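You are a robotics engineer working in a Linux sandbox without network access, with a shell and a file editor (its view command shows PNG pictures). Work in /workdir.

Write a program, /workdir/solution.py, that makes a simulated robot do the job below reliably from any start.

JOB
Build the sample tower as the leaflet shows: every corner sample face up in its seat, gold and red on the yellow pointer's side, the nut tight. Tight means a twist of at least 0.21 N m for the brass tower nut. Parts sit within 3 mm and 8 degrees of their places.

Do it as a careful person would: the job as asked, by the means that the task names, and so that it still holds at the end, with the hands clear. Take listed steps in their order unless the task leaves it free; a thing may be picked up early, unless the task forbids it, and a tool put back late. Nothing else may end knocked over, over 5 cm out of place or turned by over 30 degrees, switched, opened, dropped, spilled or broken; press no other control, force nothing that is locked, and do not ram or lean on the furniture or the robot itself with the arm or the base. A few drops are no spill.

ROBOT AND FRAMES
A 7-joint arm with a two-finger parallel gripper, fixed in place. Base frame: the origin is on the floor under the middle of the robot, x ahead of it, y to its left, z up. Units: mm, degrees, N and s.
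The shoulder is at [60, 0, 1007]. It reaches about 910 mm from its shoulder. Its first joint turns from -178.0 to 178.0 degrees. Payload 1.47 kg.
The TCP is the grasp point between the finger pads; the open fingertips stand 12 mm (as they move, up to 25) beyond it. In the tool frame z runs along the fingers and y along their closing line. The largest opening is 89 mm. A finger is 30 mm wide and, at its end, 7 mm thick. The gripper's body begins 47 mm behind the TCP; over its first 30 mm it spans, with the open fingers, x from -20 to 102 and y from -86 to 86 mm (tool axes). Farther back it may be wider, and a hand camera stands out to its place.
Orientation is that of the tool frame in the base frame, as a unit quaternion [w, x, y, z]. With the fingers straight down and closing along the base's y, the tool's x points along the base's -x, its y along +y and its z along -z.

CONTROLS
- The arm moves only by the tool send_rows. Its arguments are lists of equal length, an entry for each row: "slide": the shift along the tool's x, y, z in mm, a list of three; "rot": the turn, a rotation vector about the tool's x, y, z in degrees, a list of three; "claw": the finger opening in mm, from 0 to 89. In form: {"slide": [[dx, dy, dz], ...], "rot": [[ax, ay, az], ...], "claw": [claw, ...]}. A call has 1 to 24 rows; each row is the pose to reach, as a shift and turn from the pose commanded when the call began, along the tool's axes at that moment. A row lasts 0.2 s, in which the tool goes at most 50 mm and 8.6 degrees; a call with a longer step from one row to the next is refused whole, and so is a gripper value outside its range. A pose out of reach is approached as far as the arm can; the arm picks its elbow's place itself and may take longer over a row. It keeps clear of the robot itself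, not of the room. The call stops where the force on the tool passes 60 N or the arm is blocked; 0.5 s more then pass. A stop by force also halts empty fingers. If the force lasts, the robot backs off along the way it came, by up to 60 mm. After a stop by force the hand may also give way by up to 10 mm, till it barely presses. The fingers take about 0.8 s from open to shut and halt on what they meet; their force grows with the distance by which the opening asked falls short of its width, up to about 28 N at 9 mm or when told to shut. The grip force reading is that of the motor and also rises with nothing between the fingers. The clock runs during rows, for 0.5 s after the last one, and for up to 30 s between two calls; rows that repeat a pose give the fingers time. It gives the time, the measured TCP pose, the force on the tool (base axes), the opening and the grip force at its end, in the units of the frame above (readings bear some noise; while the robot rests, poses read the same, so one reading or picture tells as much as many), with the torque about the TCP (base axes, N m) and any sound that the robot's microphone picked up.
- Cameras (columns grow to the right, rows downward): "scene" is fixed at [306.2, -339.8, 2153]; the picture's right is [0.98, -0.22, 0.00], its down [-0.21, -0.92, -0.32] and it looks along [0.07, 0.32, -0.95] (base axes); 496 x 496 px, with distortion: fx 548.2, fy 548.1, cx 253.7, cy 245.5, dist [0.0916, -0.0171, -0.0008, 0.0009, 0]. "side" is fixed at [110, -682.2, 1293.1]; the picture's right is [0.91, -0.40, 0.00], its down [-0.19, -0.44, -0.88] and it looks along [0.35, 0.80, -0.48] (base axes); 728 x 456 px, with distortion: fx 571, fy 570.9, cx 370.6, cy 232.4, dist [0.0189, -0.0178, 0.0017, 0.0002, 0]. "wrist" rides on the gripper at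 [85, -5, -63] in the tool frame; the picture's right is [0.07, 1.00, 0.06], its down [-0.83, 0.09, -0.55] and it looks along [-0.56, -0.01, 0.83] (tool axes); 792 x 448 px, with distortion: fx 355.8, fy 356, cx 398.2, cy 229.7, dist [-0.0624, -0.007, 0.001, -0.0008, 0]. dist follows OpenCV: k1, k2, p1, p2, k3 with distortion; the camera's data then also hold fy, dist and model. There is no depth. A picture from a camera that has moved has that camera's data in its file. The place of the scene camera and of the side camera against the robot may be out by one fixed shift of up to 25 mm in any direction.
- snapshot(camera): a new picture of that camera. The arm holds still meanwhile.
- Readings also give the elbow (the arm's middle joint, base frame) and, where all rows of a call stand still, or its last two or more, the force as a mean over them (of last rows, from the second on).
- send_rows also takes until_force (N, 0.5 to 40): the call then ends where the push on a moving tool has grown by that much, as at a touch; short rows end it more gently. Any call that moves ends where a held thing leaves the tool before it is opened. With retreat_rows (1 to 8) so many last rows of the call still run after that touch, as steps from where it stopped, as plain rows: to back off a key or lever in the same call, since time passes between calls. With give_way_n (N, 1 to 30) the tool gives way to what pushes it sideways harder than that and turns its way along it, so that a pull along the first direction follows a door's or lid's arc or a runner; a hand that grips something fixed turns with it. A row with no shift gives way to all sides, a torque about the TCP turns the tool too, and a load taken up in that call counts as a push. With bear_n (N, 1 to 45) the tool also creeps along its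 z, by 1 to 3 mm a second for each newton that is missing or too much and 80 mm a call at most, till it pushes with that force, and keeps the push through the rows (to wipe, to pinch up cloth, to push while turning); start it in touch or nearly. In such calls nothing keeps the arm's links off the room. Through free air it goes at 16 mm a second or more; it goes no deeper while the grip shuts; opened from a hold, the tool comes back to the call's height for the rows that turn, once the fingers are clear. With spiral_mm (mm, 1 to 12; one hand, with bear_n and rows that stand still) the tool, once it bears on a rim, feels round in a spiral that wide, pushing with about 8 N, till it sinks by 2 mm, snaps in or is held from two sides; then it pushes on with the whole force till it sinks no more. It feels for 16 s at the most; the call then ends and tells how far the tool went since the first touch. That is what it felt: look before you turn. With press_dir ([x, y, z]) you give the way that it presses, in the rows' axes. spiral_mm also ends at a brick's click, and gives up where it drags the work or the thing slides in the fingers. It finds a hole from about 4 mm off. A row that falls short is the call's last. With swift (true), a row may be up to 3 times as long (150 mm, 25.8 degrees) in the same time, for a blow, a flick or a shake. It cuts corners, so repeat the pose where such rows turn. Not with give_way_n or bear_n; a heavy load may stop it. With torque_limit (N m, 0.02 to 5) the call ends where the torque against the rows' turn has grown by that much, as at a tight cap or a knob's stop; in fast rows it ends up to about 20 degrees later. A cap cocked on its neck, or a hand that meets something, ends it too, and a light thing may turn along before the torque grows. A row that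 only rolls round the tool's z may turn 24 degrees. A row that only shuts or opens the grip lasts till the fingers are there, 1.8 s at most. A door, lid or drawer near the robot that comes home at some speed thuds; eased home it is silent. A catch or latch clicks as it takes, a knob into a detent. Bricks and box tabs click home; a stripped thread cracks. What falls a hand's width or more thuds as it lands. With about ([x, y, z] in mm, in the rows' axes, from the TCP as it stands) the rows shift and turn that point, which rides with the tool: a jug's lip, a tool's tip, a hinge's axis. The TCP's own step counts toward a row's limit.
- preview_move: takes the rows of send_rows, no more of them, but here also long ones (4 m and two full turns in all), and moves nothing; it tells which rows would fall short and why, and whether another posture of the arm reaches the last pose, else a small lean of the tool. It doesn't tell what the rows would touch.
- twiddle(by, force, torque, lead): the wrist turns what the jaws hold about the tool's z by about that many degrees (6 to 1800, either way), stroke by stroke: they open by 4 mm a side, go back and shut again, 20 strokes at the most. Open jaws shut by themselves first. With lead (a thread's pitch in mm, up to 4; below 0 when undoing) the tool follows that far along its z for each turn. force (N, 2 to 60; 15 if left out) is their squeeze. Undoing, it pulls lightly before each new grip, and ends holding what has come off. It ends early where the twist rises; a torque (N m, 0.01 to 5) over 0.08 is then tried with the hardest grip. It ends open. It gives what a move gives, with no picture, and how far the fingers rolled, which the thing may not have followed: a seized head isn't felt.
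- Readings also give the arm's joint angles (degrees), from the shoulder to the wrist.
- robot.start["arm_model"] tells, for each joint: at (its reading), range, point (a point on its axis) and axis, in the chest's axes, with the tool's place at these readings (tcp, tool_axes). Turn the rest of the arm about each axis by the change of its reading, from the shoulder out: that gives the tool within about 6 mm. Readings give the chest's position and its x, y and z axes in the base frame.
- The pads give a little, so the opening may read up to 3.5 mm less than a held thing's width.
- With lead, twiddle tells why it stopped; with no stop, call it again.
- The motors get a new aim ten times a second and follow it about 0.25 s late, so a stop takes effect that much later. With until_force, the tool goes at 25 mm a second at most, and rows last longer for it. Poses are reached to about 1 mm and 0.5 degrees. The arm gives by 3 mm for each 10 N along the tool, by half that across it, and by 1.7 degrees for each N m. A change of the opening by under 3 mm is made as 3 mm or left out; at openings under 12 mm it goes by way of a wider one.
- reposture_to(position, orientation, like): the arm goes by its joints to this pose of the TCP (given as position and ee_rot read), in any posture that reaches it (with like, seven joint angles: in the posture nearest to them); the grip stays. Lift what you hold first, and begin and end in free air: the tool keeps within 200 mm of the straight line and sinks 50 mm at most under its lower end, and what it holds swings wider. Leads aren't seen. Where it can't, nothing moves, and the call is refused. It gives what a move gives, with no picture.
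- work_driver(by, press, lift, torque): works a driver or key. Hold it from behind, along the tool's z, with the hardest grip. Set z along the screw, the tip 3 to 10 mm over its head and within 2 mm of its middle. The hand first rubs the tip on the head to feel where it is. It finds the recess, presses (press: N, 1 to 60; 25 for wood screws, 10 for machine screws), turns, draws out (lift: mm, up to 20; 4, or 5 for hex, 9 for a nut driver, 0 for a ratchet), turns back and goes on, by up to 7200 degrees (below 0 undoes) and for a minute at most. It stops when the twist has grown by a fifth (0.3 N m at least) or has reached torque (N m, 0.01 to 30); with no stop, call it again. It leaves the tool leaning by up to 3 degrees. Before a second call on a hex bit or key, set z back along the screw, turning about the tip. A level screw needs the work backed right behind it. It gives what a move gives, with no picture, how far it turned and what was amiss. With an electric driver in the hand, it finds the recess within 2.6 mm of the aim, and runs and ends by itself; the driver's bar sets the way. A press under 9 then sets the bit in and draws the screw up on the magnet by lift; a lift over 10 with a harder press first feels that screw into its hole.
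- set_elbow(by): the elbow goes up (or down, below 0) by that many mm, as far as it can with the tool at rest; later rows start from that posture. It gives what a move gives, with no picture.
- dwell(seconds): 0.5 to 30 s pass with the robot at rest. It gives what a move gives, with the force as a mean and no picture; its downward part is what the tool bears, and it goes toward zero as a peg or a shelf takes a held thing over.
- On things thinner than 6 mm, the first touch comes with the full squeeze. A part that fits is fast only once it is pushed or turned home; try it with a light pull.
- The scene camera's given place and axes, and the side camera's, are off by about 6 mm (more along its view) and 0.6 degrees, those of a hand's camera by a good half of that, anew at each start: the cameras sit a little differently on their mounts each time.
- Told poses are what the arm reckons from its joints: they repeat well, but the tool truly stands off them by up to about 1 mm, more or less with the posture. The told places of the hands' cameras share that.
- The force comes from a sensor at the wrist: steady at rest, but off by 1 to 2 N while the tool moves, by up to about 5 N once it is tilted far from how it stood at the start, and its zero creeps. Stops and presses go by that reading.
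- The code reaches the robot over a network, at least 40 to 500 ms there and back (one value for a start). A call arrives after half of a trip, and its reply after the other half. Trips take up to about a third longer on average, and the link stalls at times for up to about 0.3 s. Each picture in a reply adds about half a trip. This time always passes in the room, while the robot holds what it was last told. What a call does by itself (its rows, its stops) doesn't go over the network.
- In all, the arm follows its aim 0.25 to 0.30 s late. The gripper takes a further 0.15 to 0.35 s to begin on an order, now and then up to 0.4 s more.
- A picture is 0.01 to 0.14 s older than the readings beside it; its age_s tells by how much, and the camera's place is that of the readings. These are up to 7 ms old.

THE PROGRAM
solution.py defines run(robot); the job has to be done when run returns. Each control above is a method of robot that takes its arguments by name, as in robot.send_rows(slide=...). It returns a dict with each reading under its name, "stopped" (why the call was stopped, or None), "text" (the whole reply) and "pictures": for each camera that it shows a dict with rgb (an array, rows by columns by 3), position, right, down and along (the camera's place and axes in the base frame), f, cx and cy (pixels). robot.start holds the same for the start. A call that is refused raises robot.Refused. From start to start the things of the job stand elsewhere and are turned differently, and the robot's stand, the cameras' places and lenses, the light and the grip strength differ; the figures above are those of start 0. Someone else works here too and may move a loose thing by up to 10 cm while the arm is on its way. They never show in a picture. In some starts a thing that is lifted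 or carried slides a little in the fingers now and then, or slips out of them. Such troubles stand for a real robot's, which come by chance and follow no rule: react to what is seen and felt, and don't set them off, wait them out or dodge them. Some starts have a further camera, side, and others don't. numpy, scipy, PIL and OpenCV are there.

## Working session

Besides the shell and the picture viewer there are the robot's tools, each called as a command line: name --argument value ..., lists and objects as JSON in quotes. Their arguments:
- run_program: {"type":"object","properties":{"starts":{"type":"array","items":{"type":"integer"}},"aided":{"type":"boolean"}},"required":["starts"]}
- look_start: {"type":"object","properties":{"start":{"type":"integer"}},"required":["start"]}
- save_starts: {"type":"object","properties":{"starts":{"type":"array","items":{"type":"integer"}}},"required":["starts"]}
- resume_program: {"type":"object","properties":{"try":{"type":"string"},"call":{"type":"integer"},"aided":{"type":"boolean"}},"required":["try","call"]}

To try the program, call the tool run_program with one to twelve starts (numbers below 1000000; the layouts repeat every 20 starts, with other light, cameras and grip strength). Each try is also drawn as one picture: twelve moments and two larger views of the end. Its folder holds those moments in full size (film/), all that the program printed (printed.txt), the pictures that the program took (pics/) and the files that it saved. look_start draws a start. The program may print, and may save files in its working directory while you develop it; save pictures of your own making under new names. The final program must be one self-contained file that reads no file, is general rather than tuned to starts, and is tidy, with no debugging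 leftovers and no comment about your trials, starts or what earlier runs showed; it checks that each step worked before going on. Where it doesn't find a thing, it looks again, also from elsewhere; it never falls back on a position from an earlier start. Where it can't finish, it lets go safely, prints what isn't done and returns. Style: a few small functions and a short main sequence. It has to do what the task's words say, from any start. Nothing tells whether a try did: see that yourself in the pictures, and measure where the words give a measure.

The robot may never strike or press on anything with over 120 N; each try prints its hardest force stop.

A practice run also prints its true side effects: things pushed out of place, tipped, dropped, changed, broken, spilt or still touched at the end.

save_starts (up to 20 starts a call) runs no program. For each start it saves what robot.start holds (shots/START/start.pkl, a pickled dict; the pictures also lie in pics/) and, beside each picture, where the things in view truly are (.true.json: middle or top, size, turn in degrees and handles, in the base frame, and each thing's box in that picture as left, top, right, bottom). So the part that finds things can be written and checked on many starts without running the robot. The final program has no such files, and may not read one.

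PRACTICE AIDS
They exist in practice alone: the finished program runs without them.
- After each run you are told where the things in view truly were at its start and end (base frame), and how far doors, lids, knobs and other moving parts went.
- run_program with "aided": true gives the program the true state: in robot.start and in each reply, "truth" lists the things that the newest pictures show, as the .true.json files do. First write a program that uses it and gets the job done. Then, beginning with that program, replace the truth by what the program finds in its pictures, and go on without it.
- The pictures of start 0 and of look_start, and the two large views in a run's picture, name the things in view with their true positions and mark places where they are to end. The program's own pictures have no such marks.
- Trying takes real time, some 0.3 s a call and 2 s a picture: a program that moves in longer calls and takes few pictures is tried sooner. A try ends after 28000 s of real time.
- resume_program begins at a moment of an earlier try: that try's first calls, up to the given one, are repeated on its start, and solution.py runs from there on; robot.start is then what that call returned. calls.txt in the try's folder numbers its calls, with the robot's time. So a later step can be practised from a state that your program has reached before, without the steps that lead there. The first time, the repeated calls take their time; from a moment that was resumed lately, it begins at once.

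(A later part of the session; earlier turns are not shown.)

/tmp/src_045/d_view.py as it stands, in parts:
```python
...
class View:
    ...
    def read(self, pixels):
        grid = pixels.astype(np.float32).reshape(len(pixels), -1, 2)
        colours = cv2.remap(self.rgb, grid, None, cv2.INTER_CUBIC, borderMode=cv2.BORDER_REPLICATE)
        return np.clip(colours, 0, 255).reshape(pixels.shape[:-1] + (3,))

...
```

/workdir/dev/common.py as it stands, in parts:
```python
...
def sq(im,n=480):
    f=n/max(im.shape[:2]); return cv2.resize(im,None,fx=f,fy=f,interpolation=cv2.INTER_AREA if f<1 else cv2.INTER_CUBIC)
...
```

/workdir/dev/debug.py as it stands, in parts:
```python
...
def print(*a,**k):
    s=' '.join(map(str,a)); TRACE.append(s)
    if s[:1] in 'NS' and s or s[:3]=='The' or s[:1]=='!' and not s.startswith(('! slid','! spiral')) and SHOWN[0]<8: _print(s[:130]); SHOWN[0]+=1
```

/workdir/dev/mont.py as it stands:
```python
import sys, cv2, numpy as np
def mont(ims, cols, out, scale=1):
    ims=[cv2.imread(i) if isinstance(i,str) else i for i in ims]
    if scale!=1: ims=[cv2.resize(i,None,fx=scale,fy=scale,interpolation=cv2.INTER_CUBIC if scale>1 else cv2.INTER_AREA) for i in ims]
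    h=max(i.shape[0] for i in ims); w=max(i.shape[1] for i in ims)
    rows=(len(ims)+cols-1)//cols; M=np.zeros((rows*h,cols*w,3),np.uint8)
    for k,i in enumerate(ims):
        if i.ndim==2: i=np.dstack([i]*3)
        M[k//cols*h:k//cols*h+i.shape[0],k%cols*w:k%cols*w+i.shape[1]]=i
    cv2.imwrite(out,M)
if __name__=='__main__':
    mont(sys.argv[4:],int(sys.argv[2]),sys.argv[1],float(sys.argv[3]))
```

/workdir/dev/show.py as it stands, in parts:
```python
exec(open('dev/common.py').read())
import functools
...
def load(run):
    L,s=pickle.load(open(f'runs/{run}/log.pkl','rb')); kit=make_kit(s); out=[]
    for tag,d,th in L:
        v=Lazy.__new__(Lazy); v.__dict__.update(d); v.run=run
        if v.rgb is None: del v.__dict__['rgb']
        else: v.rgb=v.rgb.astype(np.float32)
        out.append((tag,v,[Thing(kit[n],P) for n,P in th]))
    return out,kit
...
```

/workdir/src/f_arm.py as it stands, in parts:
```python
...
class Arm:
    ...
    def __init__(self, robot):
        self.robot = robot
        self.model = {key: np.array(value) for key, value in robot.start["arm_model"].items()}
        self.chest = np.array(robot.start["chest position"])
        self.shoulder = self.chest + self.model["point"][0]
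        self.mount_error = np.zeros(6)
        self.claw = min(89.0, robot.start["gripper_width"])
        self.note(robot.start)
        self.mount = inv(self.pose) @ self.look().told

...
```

View /workdir/v/a.png

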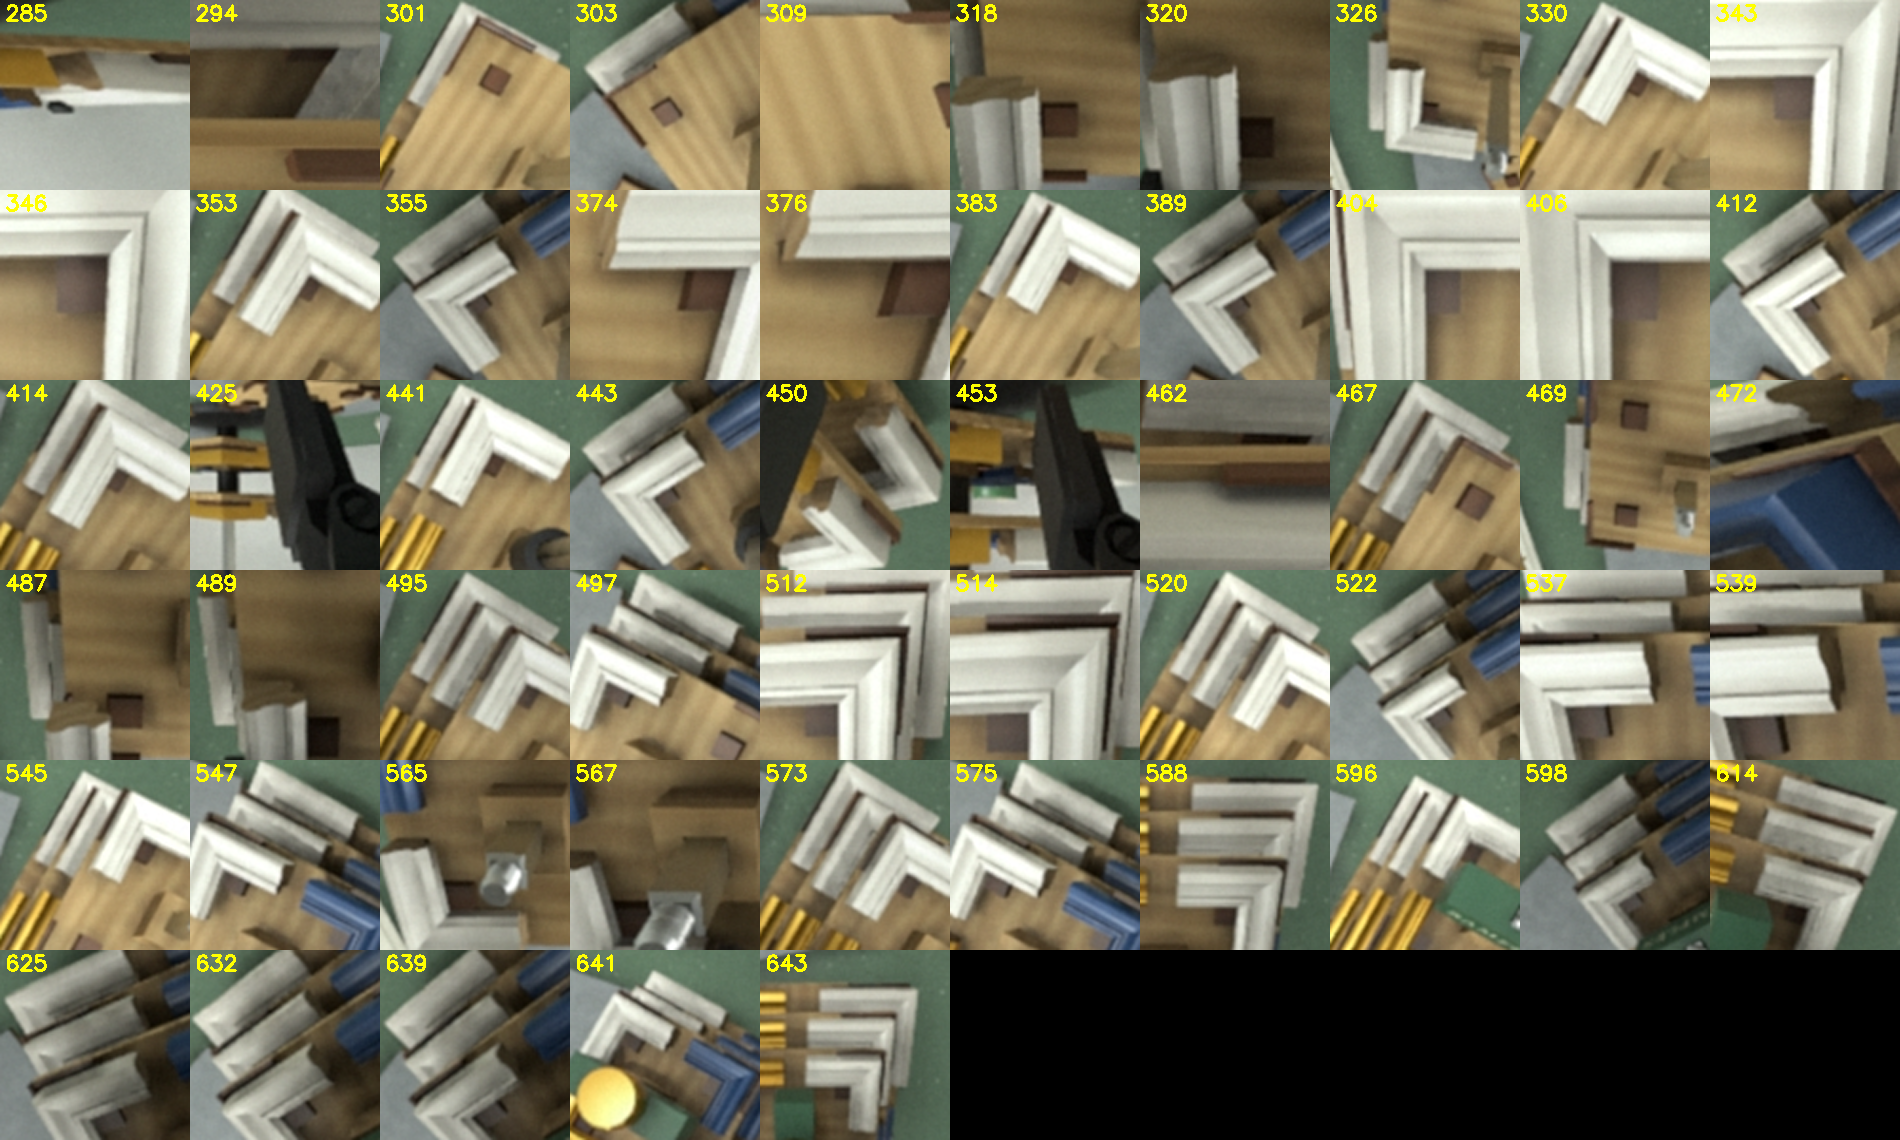

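```bash
cd /workdir && sed -n 236,266p runs/045_start910/calls.txt | tr '\n' '|'; python3 - <<'E'
exec(open('dev/common.py').read())
ims=[]
def proj(j,P):
    R=np.array([j['right'],j['down'],j['along']]); p=R@(np.array(P)-j['position'])
    return j['cx']+j['f']*p[0]/p[2], j['cy']+j['f']*p[1]/p[2]
for n in (274,301,330,245,303,355,276,326,469):
    f=f'runs/045_start910/pics/{n}_wrist'
    j=json.load(open(f+'.json')); im=cv2.imread(f+'.png'); print(n,j['position'])
    u,v=map(int,proj(j,(647,64,803)))
    c=im[max(0,v-60):v+60,max(0,u-60):u+60]
    c=sq(c,400); cv2.putText(c,str(n),(5,20),0,.7,(0,255,255),2); ims.append(c)
mont(ims,3,'v/a.png')
mont([cv2.imread(f'runs/045_start910/pics/{n}_wrist.png') for n in (279,282,285,291,294,301)],2,'v/b.png')
E
```

```text
236 512.3 s send_rows|237 512.5 s snapshot|238 516.9 s send_rows|239 517.1 s snapshot|240 523.5 s send_rows|241 524.7 s send_rows|242 524.8 s snapshot|243 526.8 s send_rows|244 527.0 s snapshot|245 531.3 s send_rows|246 532.4 s send_rows|247 532.6 s snapshot|248 535.0 s send_rows|249 536.3 s send_rows|250 537.6 s send_rows|251 541.3 s send_rows|252 544.6 s send_rows|253 544.8 s snapshot|254 546.8 s send_rows|255 552.0 s send_rows|256 552.2 s snapshot|257 554.8 s send_rows|258 556.3 s send_rows|259 557.8 s send_rows|260 561.9 s send_rows|261 563.4 s send_rows|262 563.5 s snapshot|263 566.5 s send_rows|264 566.7 s snapshot|265 570.6 s send_rows|266 572.2 s send_rows|274 [570.8, 132.4, 1069.8]
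301 [568.6, 125.0, 1070.6]
330 [567.6, 125.6, 1070.4]
245 [644.7, -37.6, 1060.2]
303 [640.8, -46.4, 1062.0]
355 [639.5, -48.5, 1061.2]
276 [556.4, -48.3, 1061.3]
326 [551.4, -57.7, 1060.1]
469 [552.5, -56.8, 1086.0]
```

View /workdir/v/a.png

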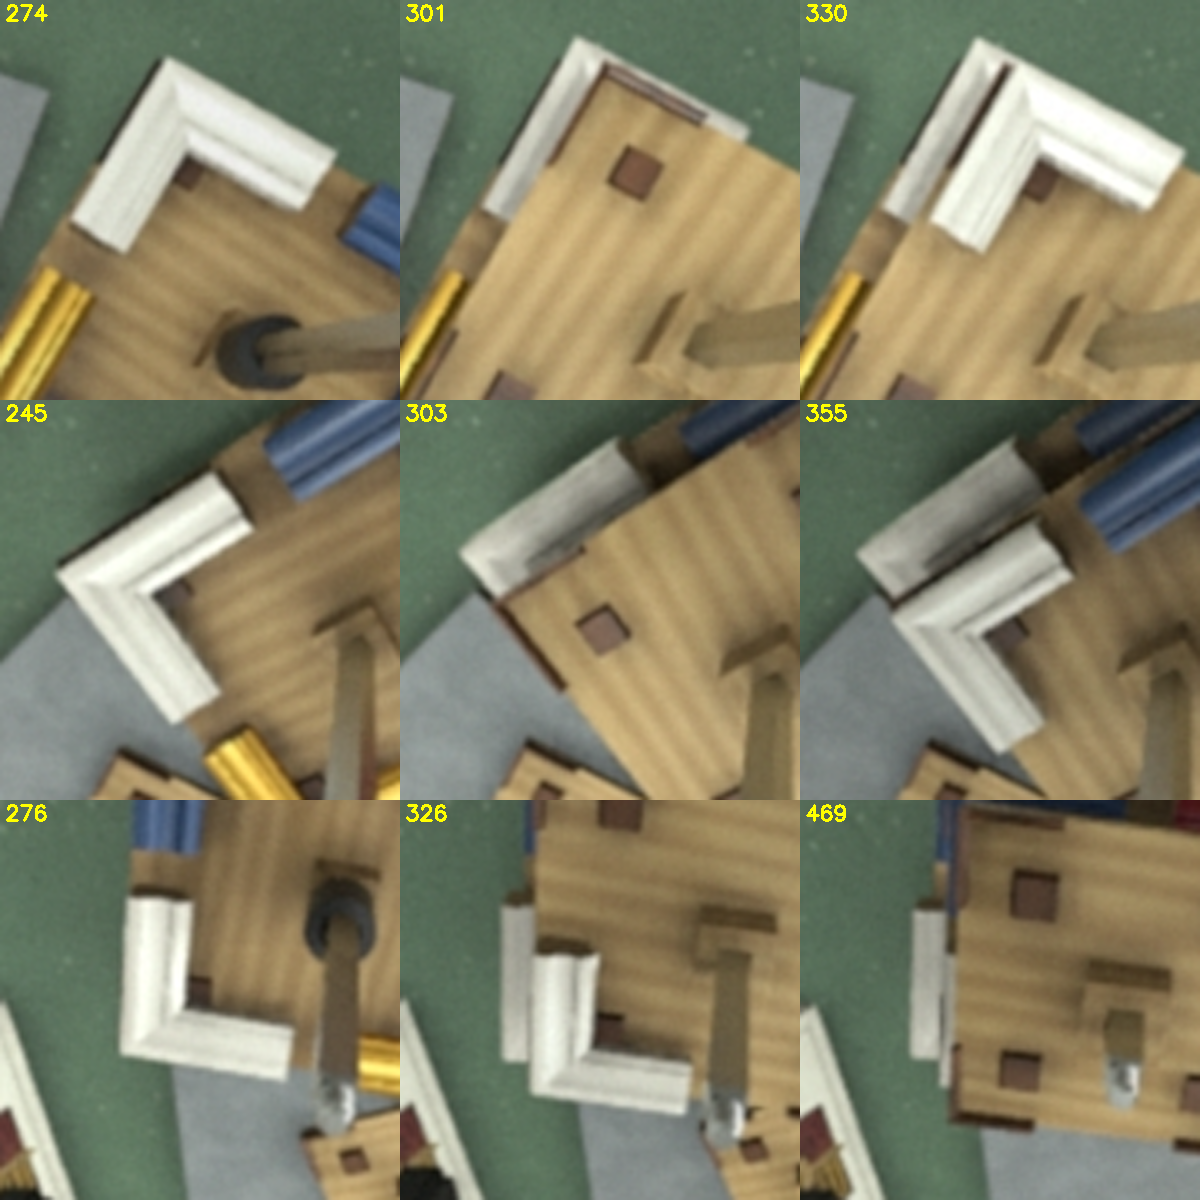

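View /workdir/v/b.png

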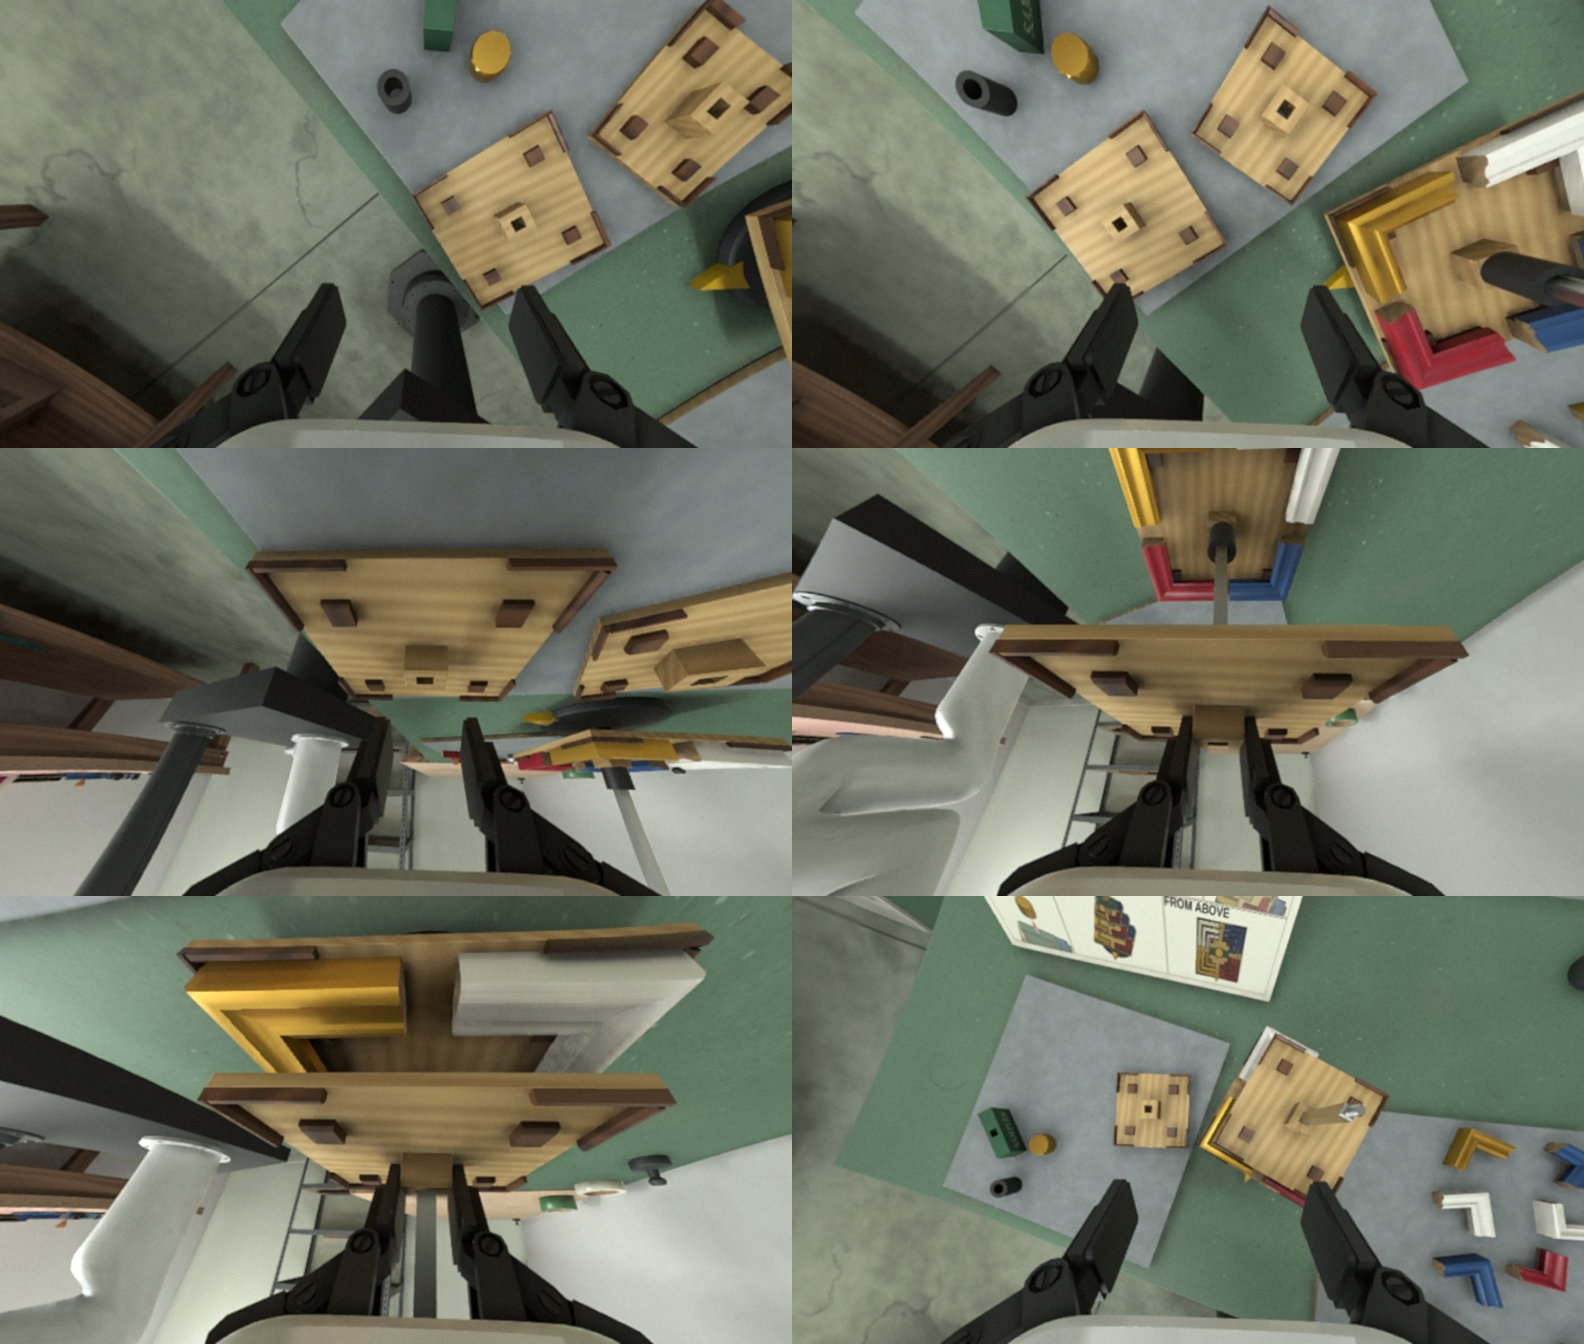

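```bash
cd /workdir && sed -n 205,258p runs/045_start910/calls.txt | tr '\n' '|'; cat runs/045_start910/pics/257_wrist.json; python3 - <<'E'
exec(open('dev/common.py').read())
mont([cv2.imread(f'runs/045_start910/pics/{n}_wrist.png') for n in (248,251,254,257,263,274)],2,'v/b.png')
E
cat src/d_view.py src/f_arm.py
```

```text
205 438.6 s send_rows|206 440.5 s send_rows|207 442.0 s send_rows|208 443.6 s send_rows|209 445.9 s send_rows|210 446.1 s snapshot|211 449.1 s send_rows|212 450.8 s send_rows|213 450.9 s snapshot|214 455.2 s send_rows|215 456.4 s send_rows|216 456.6 s snapshot|217 461.2 s send_rows|218 461.4 s snapshot|219 465.1 s send_rows|220 466.4 s send_rows|221 466.6 s snapshot|222 468.9 s send_rows|223 470.2 s send_rows|224 471.6 s send_rows|225 475.3 s send_rows|226 476.8 s send_rows|227 477.0 s snapshot|228 479.0 s send_rows|229 485.0 s send_rows|230 500.4 s send_rows|231 501.6 s send_rows|232 503.4 s send_rows|233 505.2 s send_rows|234 506.8 s send_rows|235 510.8 s send_rows|236 512.3 s send_rows|237 512.5 s snapshot|238 516.9 s send_rows|239 517.1 s snapshot|240 523.5 s send_rows|241 524.7 s send_rows|242 524.8 s snapshot|243 526.8 s send_rows|244 527.0 s snapshot|245 531.3 s send_rows|246 532.4 s send_rows|247 532.6 s snapshot|248 535.0 s send_rows|249 536.3 s send_rows|250 537.6 s send_rows|251 541.3 s send_rows|252 544.6 s send_rows|253 544.8 s snapshot|254 546.8 s send_rows|255 552.0 s send_rows|256 552.2 s snapshot|257 554.8 s send_rows|258 556.3 s send_rows|{"position": [485.9, 492.2, 826.9], "right": [0.9591, -0.2817, -0.0268], "down": [-0.1085, -0.4535, 0.8846], "along": [-0.2613, -0.8456, -0.4656], "f": 218.4, "cx": 419.7, "cy": 228.0, "fy": 218.9, "dist": [-0.0294, 0.0143, -0.0004, 0.0002, 0], "model": "radial", "age_s": 0.135}# ----------------------------------------------------------------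 pictures

def fingertip(opening):
    """How far the fingertips stand beyond the TCP."""
    return np.sqrt(55.0 ** 2 - (opening / 2 - 9.0) ** 2) - 29.9


def finger_boxes(opening):
    """The fingers and their links as (low corner, high corner) in the tool frame."""
    tip, pad = fingertip(opening), opening / 2
    one = [((-16, pad, tip - 22), (16, pad + 8, tip)), ((-16, pad, tip - 38), (16, pad + 13, tip - 22)),
           ((-17, pad, tip - 50), (17, pad + 24, tip - 38)), ((-17, min(pad, 12), -47), (17, pad + 34, tip - 50))]
    return one + [((a[0], -b[1], a[2]), (b[0], -a[1], b[2])) for a, b in one]


class View:
    """A picture of the wrist camera, with the hand's pose and opening."""

    def __init__(self, picture, hand, opening, mount_error):
        self.rgb = np.asarray(picture["rgb"], np.float32)
        self.focal = np.array([picture["f"], picture.get("fy", picture["f"])])
        self.centre = np.array([picture["cx"], picture["cy"]])
        self.dist = np.asarray(picture.get("dist", np.zeros(5)), float)
        u, _, vt = np.linalg.svd(np.array([picture[k] for k in ("right", "down", "along")], float).T)
        self.told = shift(*picture["position"])
        self.told[:3, :3] = u @ vt
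        self.hand, self.opening, self.mount_error = hand, opening, mount_error

    @property
    def pose(self):
        return self.told @ nudge(self.mount_error)

    def lens(self, points):
        """Pixels of points that are given in the camera's frame."""
        depth = np.maximum(points[..., 2], np.hypot(points[..., 0], points[..., 1]) / 1.7)
        x, y = points[..., 0] / depth, points[..., 1] / depth
        k1, k2, p1, p2, k3 = self.dist
        r2 = x * x + y * y
        gain = 1 + r2 * (k1 + r2 * (k2 + r2 * k3))
        bent = [x * gain + 2 * p1 * x * y + p2 * (r2 + 2 * x * x), y * gain + p1 * (r2 + 2 * y * y) + 2 * p2 * x * y]
        return np.stack(bent, -1) * self.focal + self.centre

    def pixels(self, points):
        return self.lens(apply(inv(self.pose), points))

    def read(self, pixels):
        grid = pixels.astype(np.float32).reshape(len(pixels), -1, 2)
        colours = cv2.remap(self.rgb, grid, None, cv2.INTER_CUBIC, borderMode=cv2.BORDER_REPLICATE)
        return np.clip(colours, 0, 255).reshape(pixels.shape[:-1] + (3,))

    def shows(self, points):
        """Which points are in the picture and not behind the hand."""
        local = apply(inv(self.pose), points)
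        pixels = self.lens(local)
        shown = np.hypot(local[..., 0], local[..., 1]) < 1.6 * local[..., 2]
        shown &= ((pixels > 3) & (pixels < np.array(self.rgb.shape[1::-1]) - 4)).all(-1)
        eye = apply(inv(self.hand), self.pose[:3, 3])
        slopes = 1 / (apply(inv(self.hand), points) - eye + 1e-9)
        for low, high in finger_boxes(self.opening) + [((-30, -52, -150), (30, 52, -45))]:
            a, b = (np.array(low) - (1, 0.7, 1) - eye) * slopes, (np.array(high) + (1, 0.7, 1) - eye) * slopes
            shown &= np.minimum(a, b).max(-1).clip(0) > np.maximum(a, b).min(-1).clip(None, 1)
        return shown


# ---------------------------------------------------------------- fitting shapes to the edges in pictures

class Edges:
    """A shape's outline in one view, with the picture's edge strength across it."""
    STEP = 0.5

    def __init__(self, view, shape, in_camera, reach, screens):
        shown, crease = shape.outline(inv(in_camera)[:3, 3])
        points = shape.points[shown]
        pixels = view.lens(apply(in_camera, points))
        along = view.lens(apply(in_camera, points + shape.tangents[shown])) - pixels
        length, along = np.linalg.norm(along, axis=1), unit(along)
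        across = along[:, ::-1] * (1, -1)
        world = apply(view.pose @ in_camera, points)
        keep = view.shows(world)
        for screen in screens:
            keep &= ~screen.hides(view.pose[:3, 3], world)
        weights = np.minimum(length, 1.5) * np.where(crease, 0.4, 1.0)
        a, b = cKDTree(pixels).query_pairs(4.5, output_type="ndarray").T
        gap = np.abs(((pixels[a] - pixels[b]) * across[a]).sum(1))
        twin = (gap > 0.6) & (gap < 3.5) & (np.abs((along[a] * along[b]).sum(1)) > 0.98)
        crowded = np.unique(np.r_[a[twin], b[twin]])
        weights[crowded] *= np.where(crease[crowded], 0.02, 0.3)
        self.view, self.points, self.pixels = view, points[keep], pixels[keep]
        self.across, self.weights = across[keep], weights[keep]
        self.offsets = np.arange(-reach, reach + 0.1, self.STEP)
        self.strength = self.measure(along[keep]) if keep.any() else np.zeros((0, len(self.offsets)))

    def measure(self, along):
        steps = np.arange(self.offsets[0] - 2, self.offsets[-1] + 2.1, self.STEP)
        line = self.pixels[:, None] + steps[:, None] * self.across[:, None]
        colours = sum(self.view.read(line + k * along[:, None]) for k in (-1.2, 0, 1.2)) / 3
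        slope = ndimage.gaussian_filter1d(colours, 1.2, 1, order=1) / self.STEP
        level = ndimage.uniform_filter1d(colours.mean(2), 25, 1) + 40
        return (np.linalg.norm(slope, axis=2) / level)[:, 4:-4]

    def moved(self, in_camera):
        """How far each point moves across its edge, in pixels, if the shape stands so."""
        return ((self.view.lens(apply(in_camera, self.points)) - self.pixels) * self.across).sum(1)


def best_draw(strength, slopes, weights, reach):
    """Searches the parameters at random, ever more narrowly, for the most edge under the outline."""
    random = np.random.default_rng(0)
    merit = strength / (strength + 0.06)
    size = slopes.shape[1]
    draws, spread = random.normal(size=(1500, size)), 1.0
    for blur in (2.5, 1.8, 1.2, 0.8, 0.5):
        table = ndimage.gaussian_filter1d(merit, blur / Edges.STEP, 1)
        table -= 0.5 * ndimage.gaussian_filter1d(merit, 3 * blur / Edges.STEP, 1)
        table[:, [0, -1]] = table.mean()
        columns = np.clip((draws @ slopes.T + reach) / Edges.STEP + 0.5, 0, merit.shape[1] - 1).astype(int)
        scores = table[np.arange(len(table)), columns] @ weights / weights.sum() - 0.001 * (draws ** 2).sum(1)
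        best = draws[np.argsort(-scores)[:20]]
        spread *= 0.5
        steps = best[random.integers(20, size=600)] - best[random.integers(20, size=600)]
        draws = np.r_[best, np.repeat(best, 30, 0) + 0.5 * steps + 0.4 * spread * random.normal(size=(600, size))]
    return best[0]


def nearest_peaks(strength, offsets):
    """For each point the offset and strength of the likeliest edge near it."""
    left, middle, right = strength[:, :-2], strength[:, 1:-1], strength[:, 2:]
    merit = ((middle > left) & (middle >= right)) * middle * np.exp(-(offsets[1:-1] / 1.6) ** 2)
    at = np.arange(len(merit)), merit.argmax(1)
    fine = 0.5 * (right[at] - left[at]) / np.maximum(2 * middle[at] - left[at] - right[at], 1e-9)
    return offsets[1:-1][at[1]] + np.clip(fine, -1, 1) * Edges.STEP, middle[at] * (merit[at] > 0)


def fit(pairs, place, size, search=True, screens=(), start=None):
    """Finds the parameters x that lay the shapes' outlines on the pictures' edges.

    pairs lists (view, shape), place(x) gives each pair's pose in its camera, and x is expected to be
    of order one. Returns x and the share of the outlines that lies on an edge.
    """
    x = np.zeros(size) if start is None else np.array(start, float)
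    for reach in (20, 3, 3, 2.5) if search else (3, 3, 2.5):
        edges = [Edges(view, shape, pose, reach, screens) for (view, shape), pose in zip(pairs, place(x))]
        weights = np.concatenate([e.weights for e in edges])
        if weights.sum() < 5:
            return x, 0.0
        strength = np.vstack([e.strength for e in edges])
        slopes = np.array([np.concatenate([e.moved(pose) for e, pose in zip(edges, place(x + 0.01 * step))])
                           for step in np.eye(size)]).T / 0.01
        if reach > 3:
            some = slice(None, None, 1 + len(weights) // 500)
            x = x + best_draw(strength[some], slopes[some], weights[some], reach)
            continue
        found, peak = nearest_peaks(strength, edges[0].offsets)
        clear = weights * peak ** 2 / (peak ** 2 + 0.03 ** 2)
        change = np.zeros(size)
        for width in (1.5, 1.0, 0.7, 0.7):
            trust = clear / (1 + ((found - slopes @ change) / width) ** 2) ** 2
            change = np.linalg.solve((slopes.T * trust) @ slopes + np.eye(size), slopes.T @ (trust * found) - x)
        x = x + change
    return x, clear[np.abs(found - slopes @ change) < 0.9].sum() / weights.sum()


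# ---------------------------------------------------------------- the arm

WRIST = 247.0          # from the TCP back to the wrist
WRIST_OFFSET = 76.0    # from there across to the forearm's end
REACH = 645.0          # from the shoulder to the forearm's end
ASTRAY = 14.0          # the most by which a long move may miss


def split(pose):
    """A tool pose's heading, and its lean as a rotation vector in the heading's axes."""
    lean = swing(Z, -pose[:3, 2])
    heading = bearing((turn(-lean) @ pose)[:3, 0])
    return heading, apply(turn(-Z * heading), lean)


def between(a, b, share):
    pose = a @ turn(rotvec(inv(a) @ b) * share)
    pose[:3, 3] += (b - a)[:3, 3] * share
    return pose


def line(start, end, step=40.0):
    distance, angle = apart(start, end)
    count = int(max(distance / step, angle / 7.2)) + 1
    return [between(start, end, k / count) for k in range(1, count + 1)]


class Arm:
    """The robot, commanded by poses in the base frame."""

    def __init__(self, robot):
        self.robot = robot
        self.model = {key: np.array(value) for key, value in robot.start["arm_model"].items()}
        self.chest = np.array(robot.start["chest position"])
        self.shoulder = self.chest + self.model["point"][0]
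        self.mount_error = np.zeros(6)
        self.claw = min(89.0, robot.start["gripper_width"])
        self.note(robot.start)
        self.mount = inv(self.pose) @ self.look().told

    def note(self, reply):
        w, *v = reply["ee_rot"]
        angle = 2 * np.degrees(np.arctan2(np.linalg.norm(v), w))
        self.pose = shift(*reply["position"]) @ turn(unit(np.array(v)) * angle)
        self.force = np.array(reply["ft_force"])  #D
        self.joints, self.torque = np.array(reply["joint angles"]), np.array(reply["torque"])
        self.opening, self.reply = reply["gripper_width"], reply
        return reply

    def order(self, control, **arguments):
        try:
            return self.note(getattr(self.robot, control)(**arguments))
        except self.robot.Refused as refusal:
            raise Trouble(f"the robot refused a move ({refusal})") from None

    def look(self):
        picture = self.robot.snapshot(camera="wrist")["pictures"]["wrist"]
        return View(picture, self.pose, self.opening, self.mount_error)

    def forward(self, joints):
        """The tool's pose, and the joints' axes and places, at these joint angles."""
        pose, axes, points = shift(*self.chest), [], []
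        for axis, point, angle in zip(self.model["axis"], self.model["point"], joints - self.model["at"]):
            axes.append(pose[:3, :3] @ axis)
            points.append(apply(pose, point))
            pose = pose @ shift(*point) @ turn(axis * angle) @ shift(*-point)
        pose = pose @ shift(*self.model["tcp"])
        pose[:3, :3] = pose[:3, :3] @ self.model["tool_axes"].T
        return pose, np.array(axes), np.array(points)

    def stretch(self, pose):
        x, y, z = apply(inv(pose), self.shoulder)
        return np.hypot(z + WRIST, np.hypot(x, y) - WRIST_OFFSET)

    def drawn_in(self, pose):
        """The pose, brought nearer at the same height if it is beyond easy reach."""
        inward = unit((self.shoulder - apply(pose, -WRIST * Z)) * (1, 1, 0))
        return shift(*inward * 1.2 * max(0, self.stretch(pose) - REACH + 10)) @ pose

    def solve(self, pose, joints, free):
        """Joint angles that reach the pose with the least change of the free joints, or None."""
        joints = np.array(joints, float)
        for _ in range(30):
            at, axes, points = self.forward(joints)
            miss = np.r_[(pose - at)[:3, 3] / 300, np.radians(rotvec(pose @ inv(at)))]
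            if np.abs(miss).max() < 2e-3:
                return wrap(joints)
            rates = np.c_[np.cross(axes, at[:3, 3] - points) / 300, axes][free]
            step = np.degrees(rates @ np.linalg.solve(rates.T @ rates + 1e-4 * np.eye(6), miss))
            joints[free] += step * min(1, 25 / np.abs(step).max())
        return None

    def posture(self, pose):
        """Joint angles that reach the pose with the elbow straight up, or None."""
        if not 170 < self.stretch(pose) < REACH:
            return None
        azimuth, _, _, heading = self.polar(pose)[:4]
        return self.solve(pose, [azimuth, 15, 0, 95, 0, 70, -heading], [0, 1, 3, 4, 5, 6])

    def forearm_room(self, joints, points):
        """How far the forearm's line passes from the highest of the points."""
        forearm = np.linspace(*self.forward(joints)[2][[3, 5]], 12)
        return np.linalg.norm(forearm - points[points[:, 2].argmax()], axis=1).min() if len(points) else np.inf

    def upright_for(self, poses, obstacles):
        """Through how many of the poses the arm can go before its elbow swings too far aside.

        It may swing less near the rod, and where it leans back toward the robot's post.
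        """
        joints = self.joints
        for count, pose in enumerate(poses):
            joints, upright = self.solve(pose, joints, slice(7)), self.posture(pose)
            if joints is None:
                return count
            leeway = min(self.forearm_room(joints, obstacles) - 85, 1.5 * (joints[1] + 55))
            if upright is not None and np.abs(joints - upright)[:3].max() > np.clip(leeway, 12, 40):
                return count
        return len(poses)

    def polar(self, pose):
        """A pose as the wrist's azimuth and radius, the TCP's height, heading against azimuth, and lean."""
        wrist = apply(pose, -WRIST * Z) - self.shoulder
        heading, lean = split(pose)
        return np.r_[bearing(wrist), np.hypot(*wrist[:2]), pose[2, 3], wrap(heading - bearing(wrist)), lean]

    def unpolar(self, polar):
        azimuth, radius, height, heading = polar[:4]
        pose = shift(*self.shoulder) @ turn(Z * azimuth) @ shift(radius) @ turn(Z * heading) @ turn(polar[4:])
        pose = pose @ FINGERS_DOWN @ shift(z=WRIST)
        pose[2, 3] = height
        return pose

    def arc(self, start, end, turned_by=1.0):
        """Rows that swing round the shoulder, keep the last joint in range and have turned by that share of the way."""
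        def poses(shares):
            return [self.unpolar(a + (b - a) * np.r_[[s] * 3, [min(1, s / turned_by)] * 4]) for s in shares]

        a, b = self.polar(start), self.polar(end)
        for polar, joints in ((a, self.joints), (b, self.posture(end))):
            if joints is not None:
                polar[3] = wrap(polar[3] + joints[6]) - joints[6]
        shares = np.linspace(0, 1, 21)
        rows = np.cumsum([0] + [max(np.divide(apart(*pair), (40, 7))) for pair in itertools.pairwise(poses(shares))])
        return poses(np.interp(np.linspace(0, rows[-1], int(rows[-1]) + 2)[1:], rows, shares))

    def follow(self, poses, claw=None, **options):
        self.claw = self.claw if claw is None else float(claw)
        while True:
            poses = line(self.pose, poses[0], 48) + poses[1:]
            rows = [inv(self.pose) @ pose for pose in poses[:24]]
            reply = self.order("send_rows", slide=[row[:3, 3].tolist() for row in rows],
                               rot=[rotvec(row).tolist() for row in rows], claw=[self.claw] * len(rows), **options)
            if reply["stopped"] or len(poses) <= 24 or max(apart(self.pose, poses[23])) > ASTRAY:
                return reply
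            poses = poses[24:]

    def move(self, end, claw=None, step=40.0, **options):
        return self.follow(line(self.pose, end, step), claw, **options)

    def straighten(self):
        """Brings the elbow back on top, in steps so small that the tool hardly stirs."""
        upright, position, orientation = self.posture(self.pose), self.reply["position"], self.reply["ee_rot"]
        if upright is not None and abs(upright - self.joints)[6] < 150:
            for joints in np.linspace(self.joints, upright, 2 + int(np.abs(upright - self.joints)[:3].max() / 21))[1:]:
                with contextlib.suppress(Trouble):    # a refused step is left out
                    self.order("reposture_to", position=position, orientation=orientation, like=joints.tolist())
```

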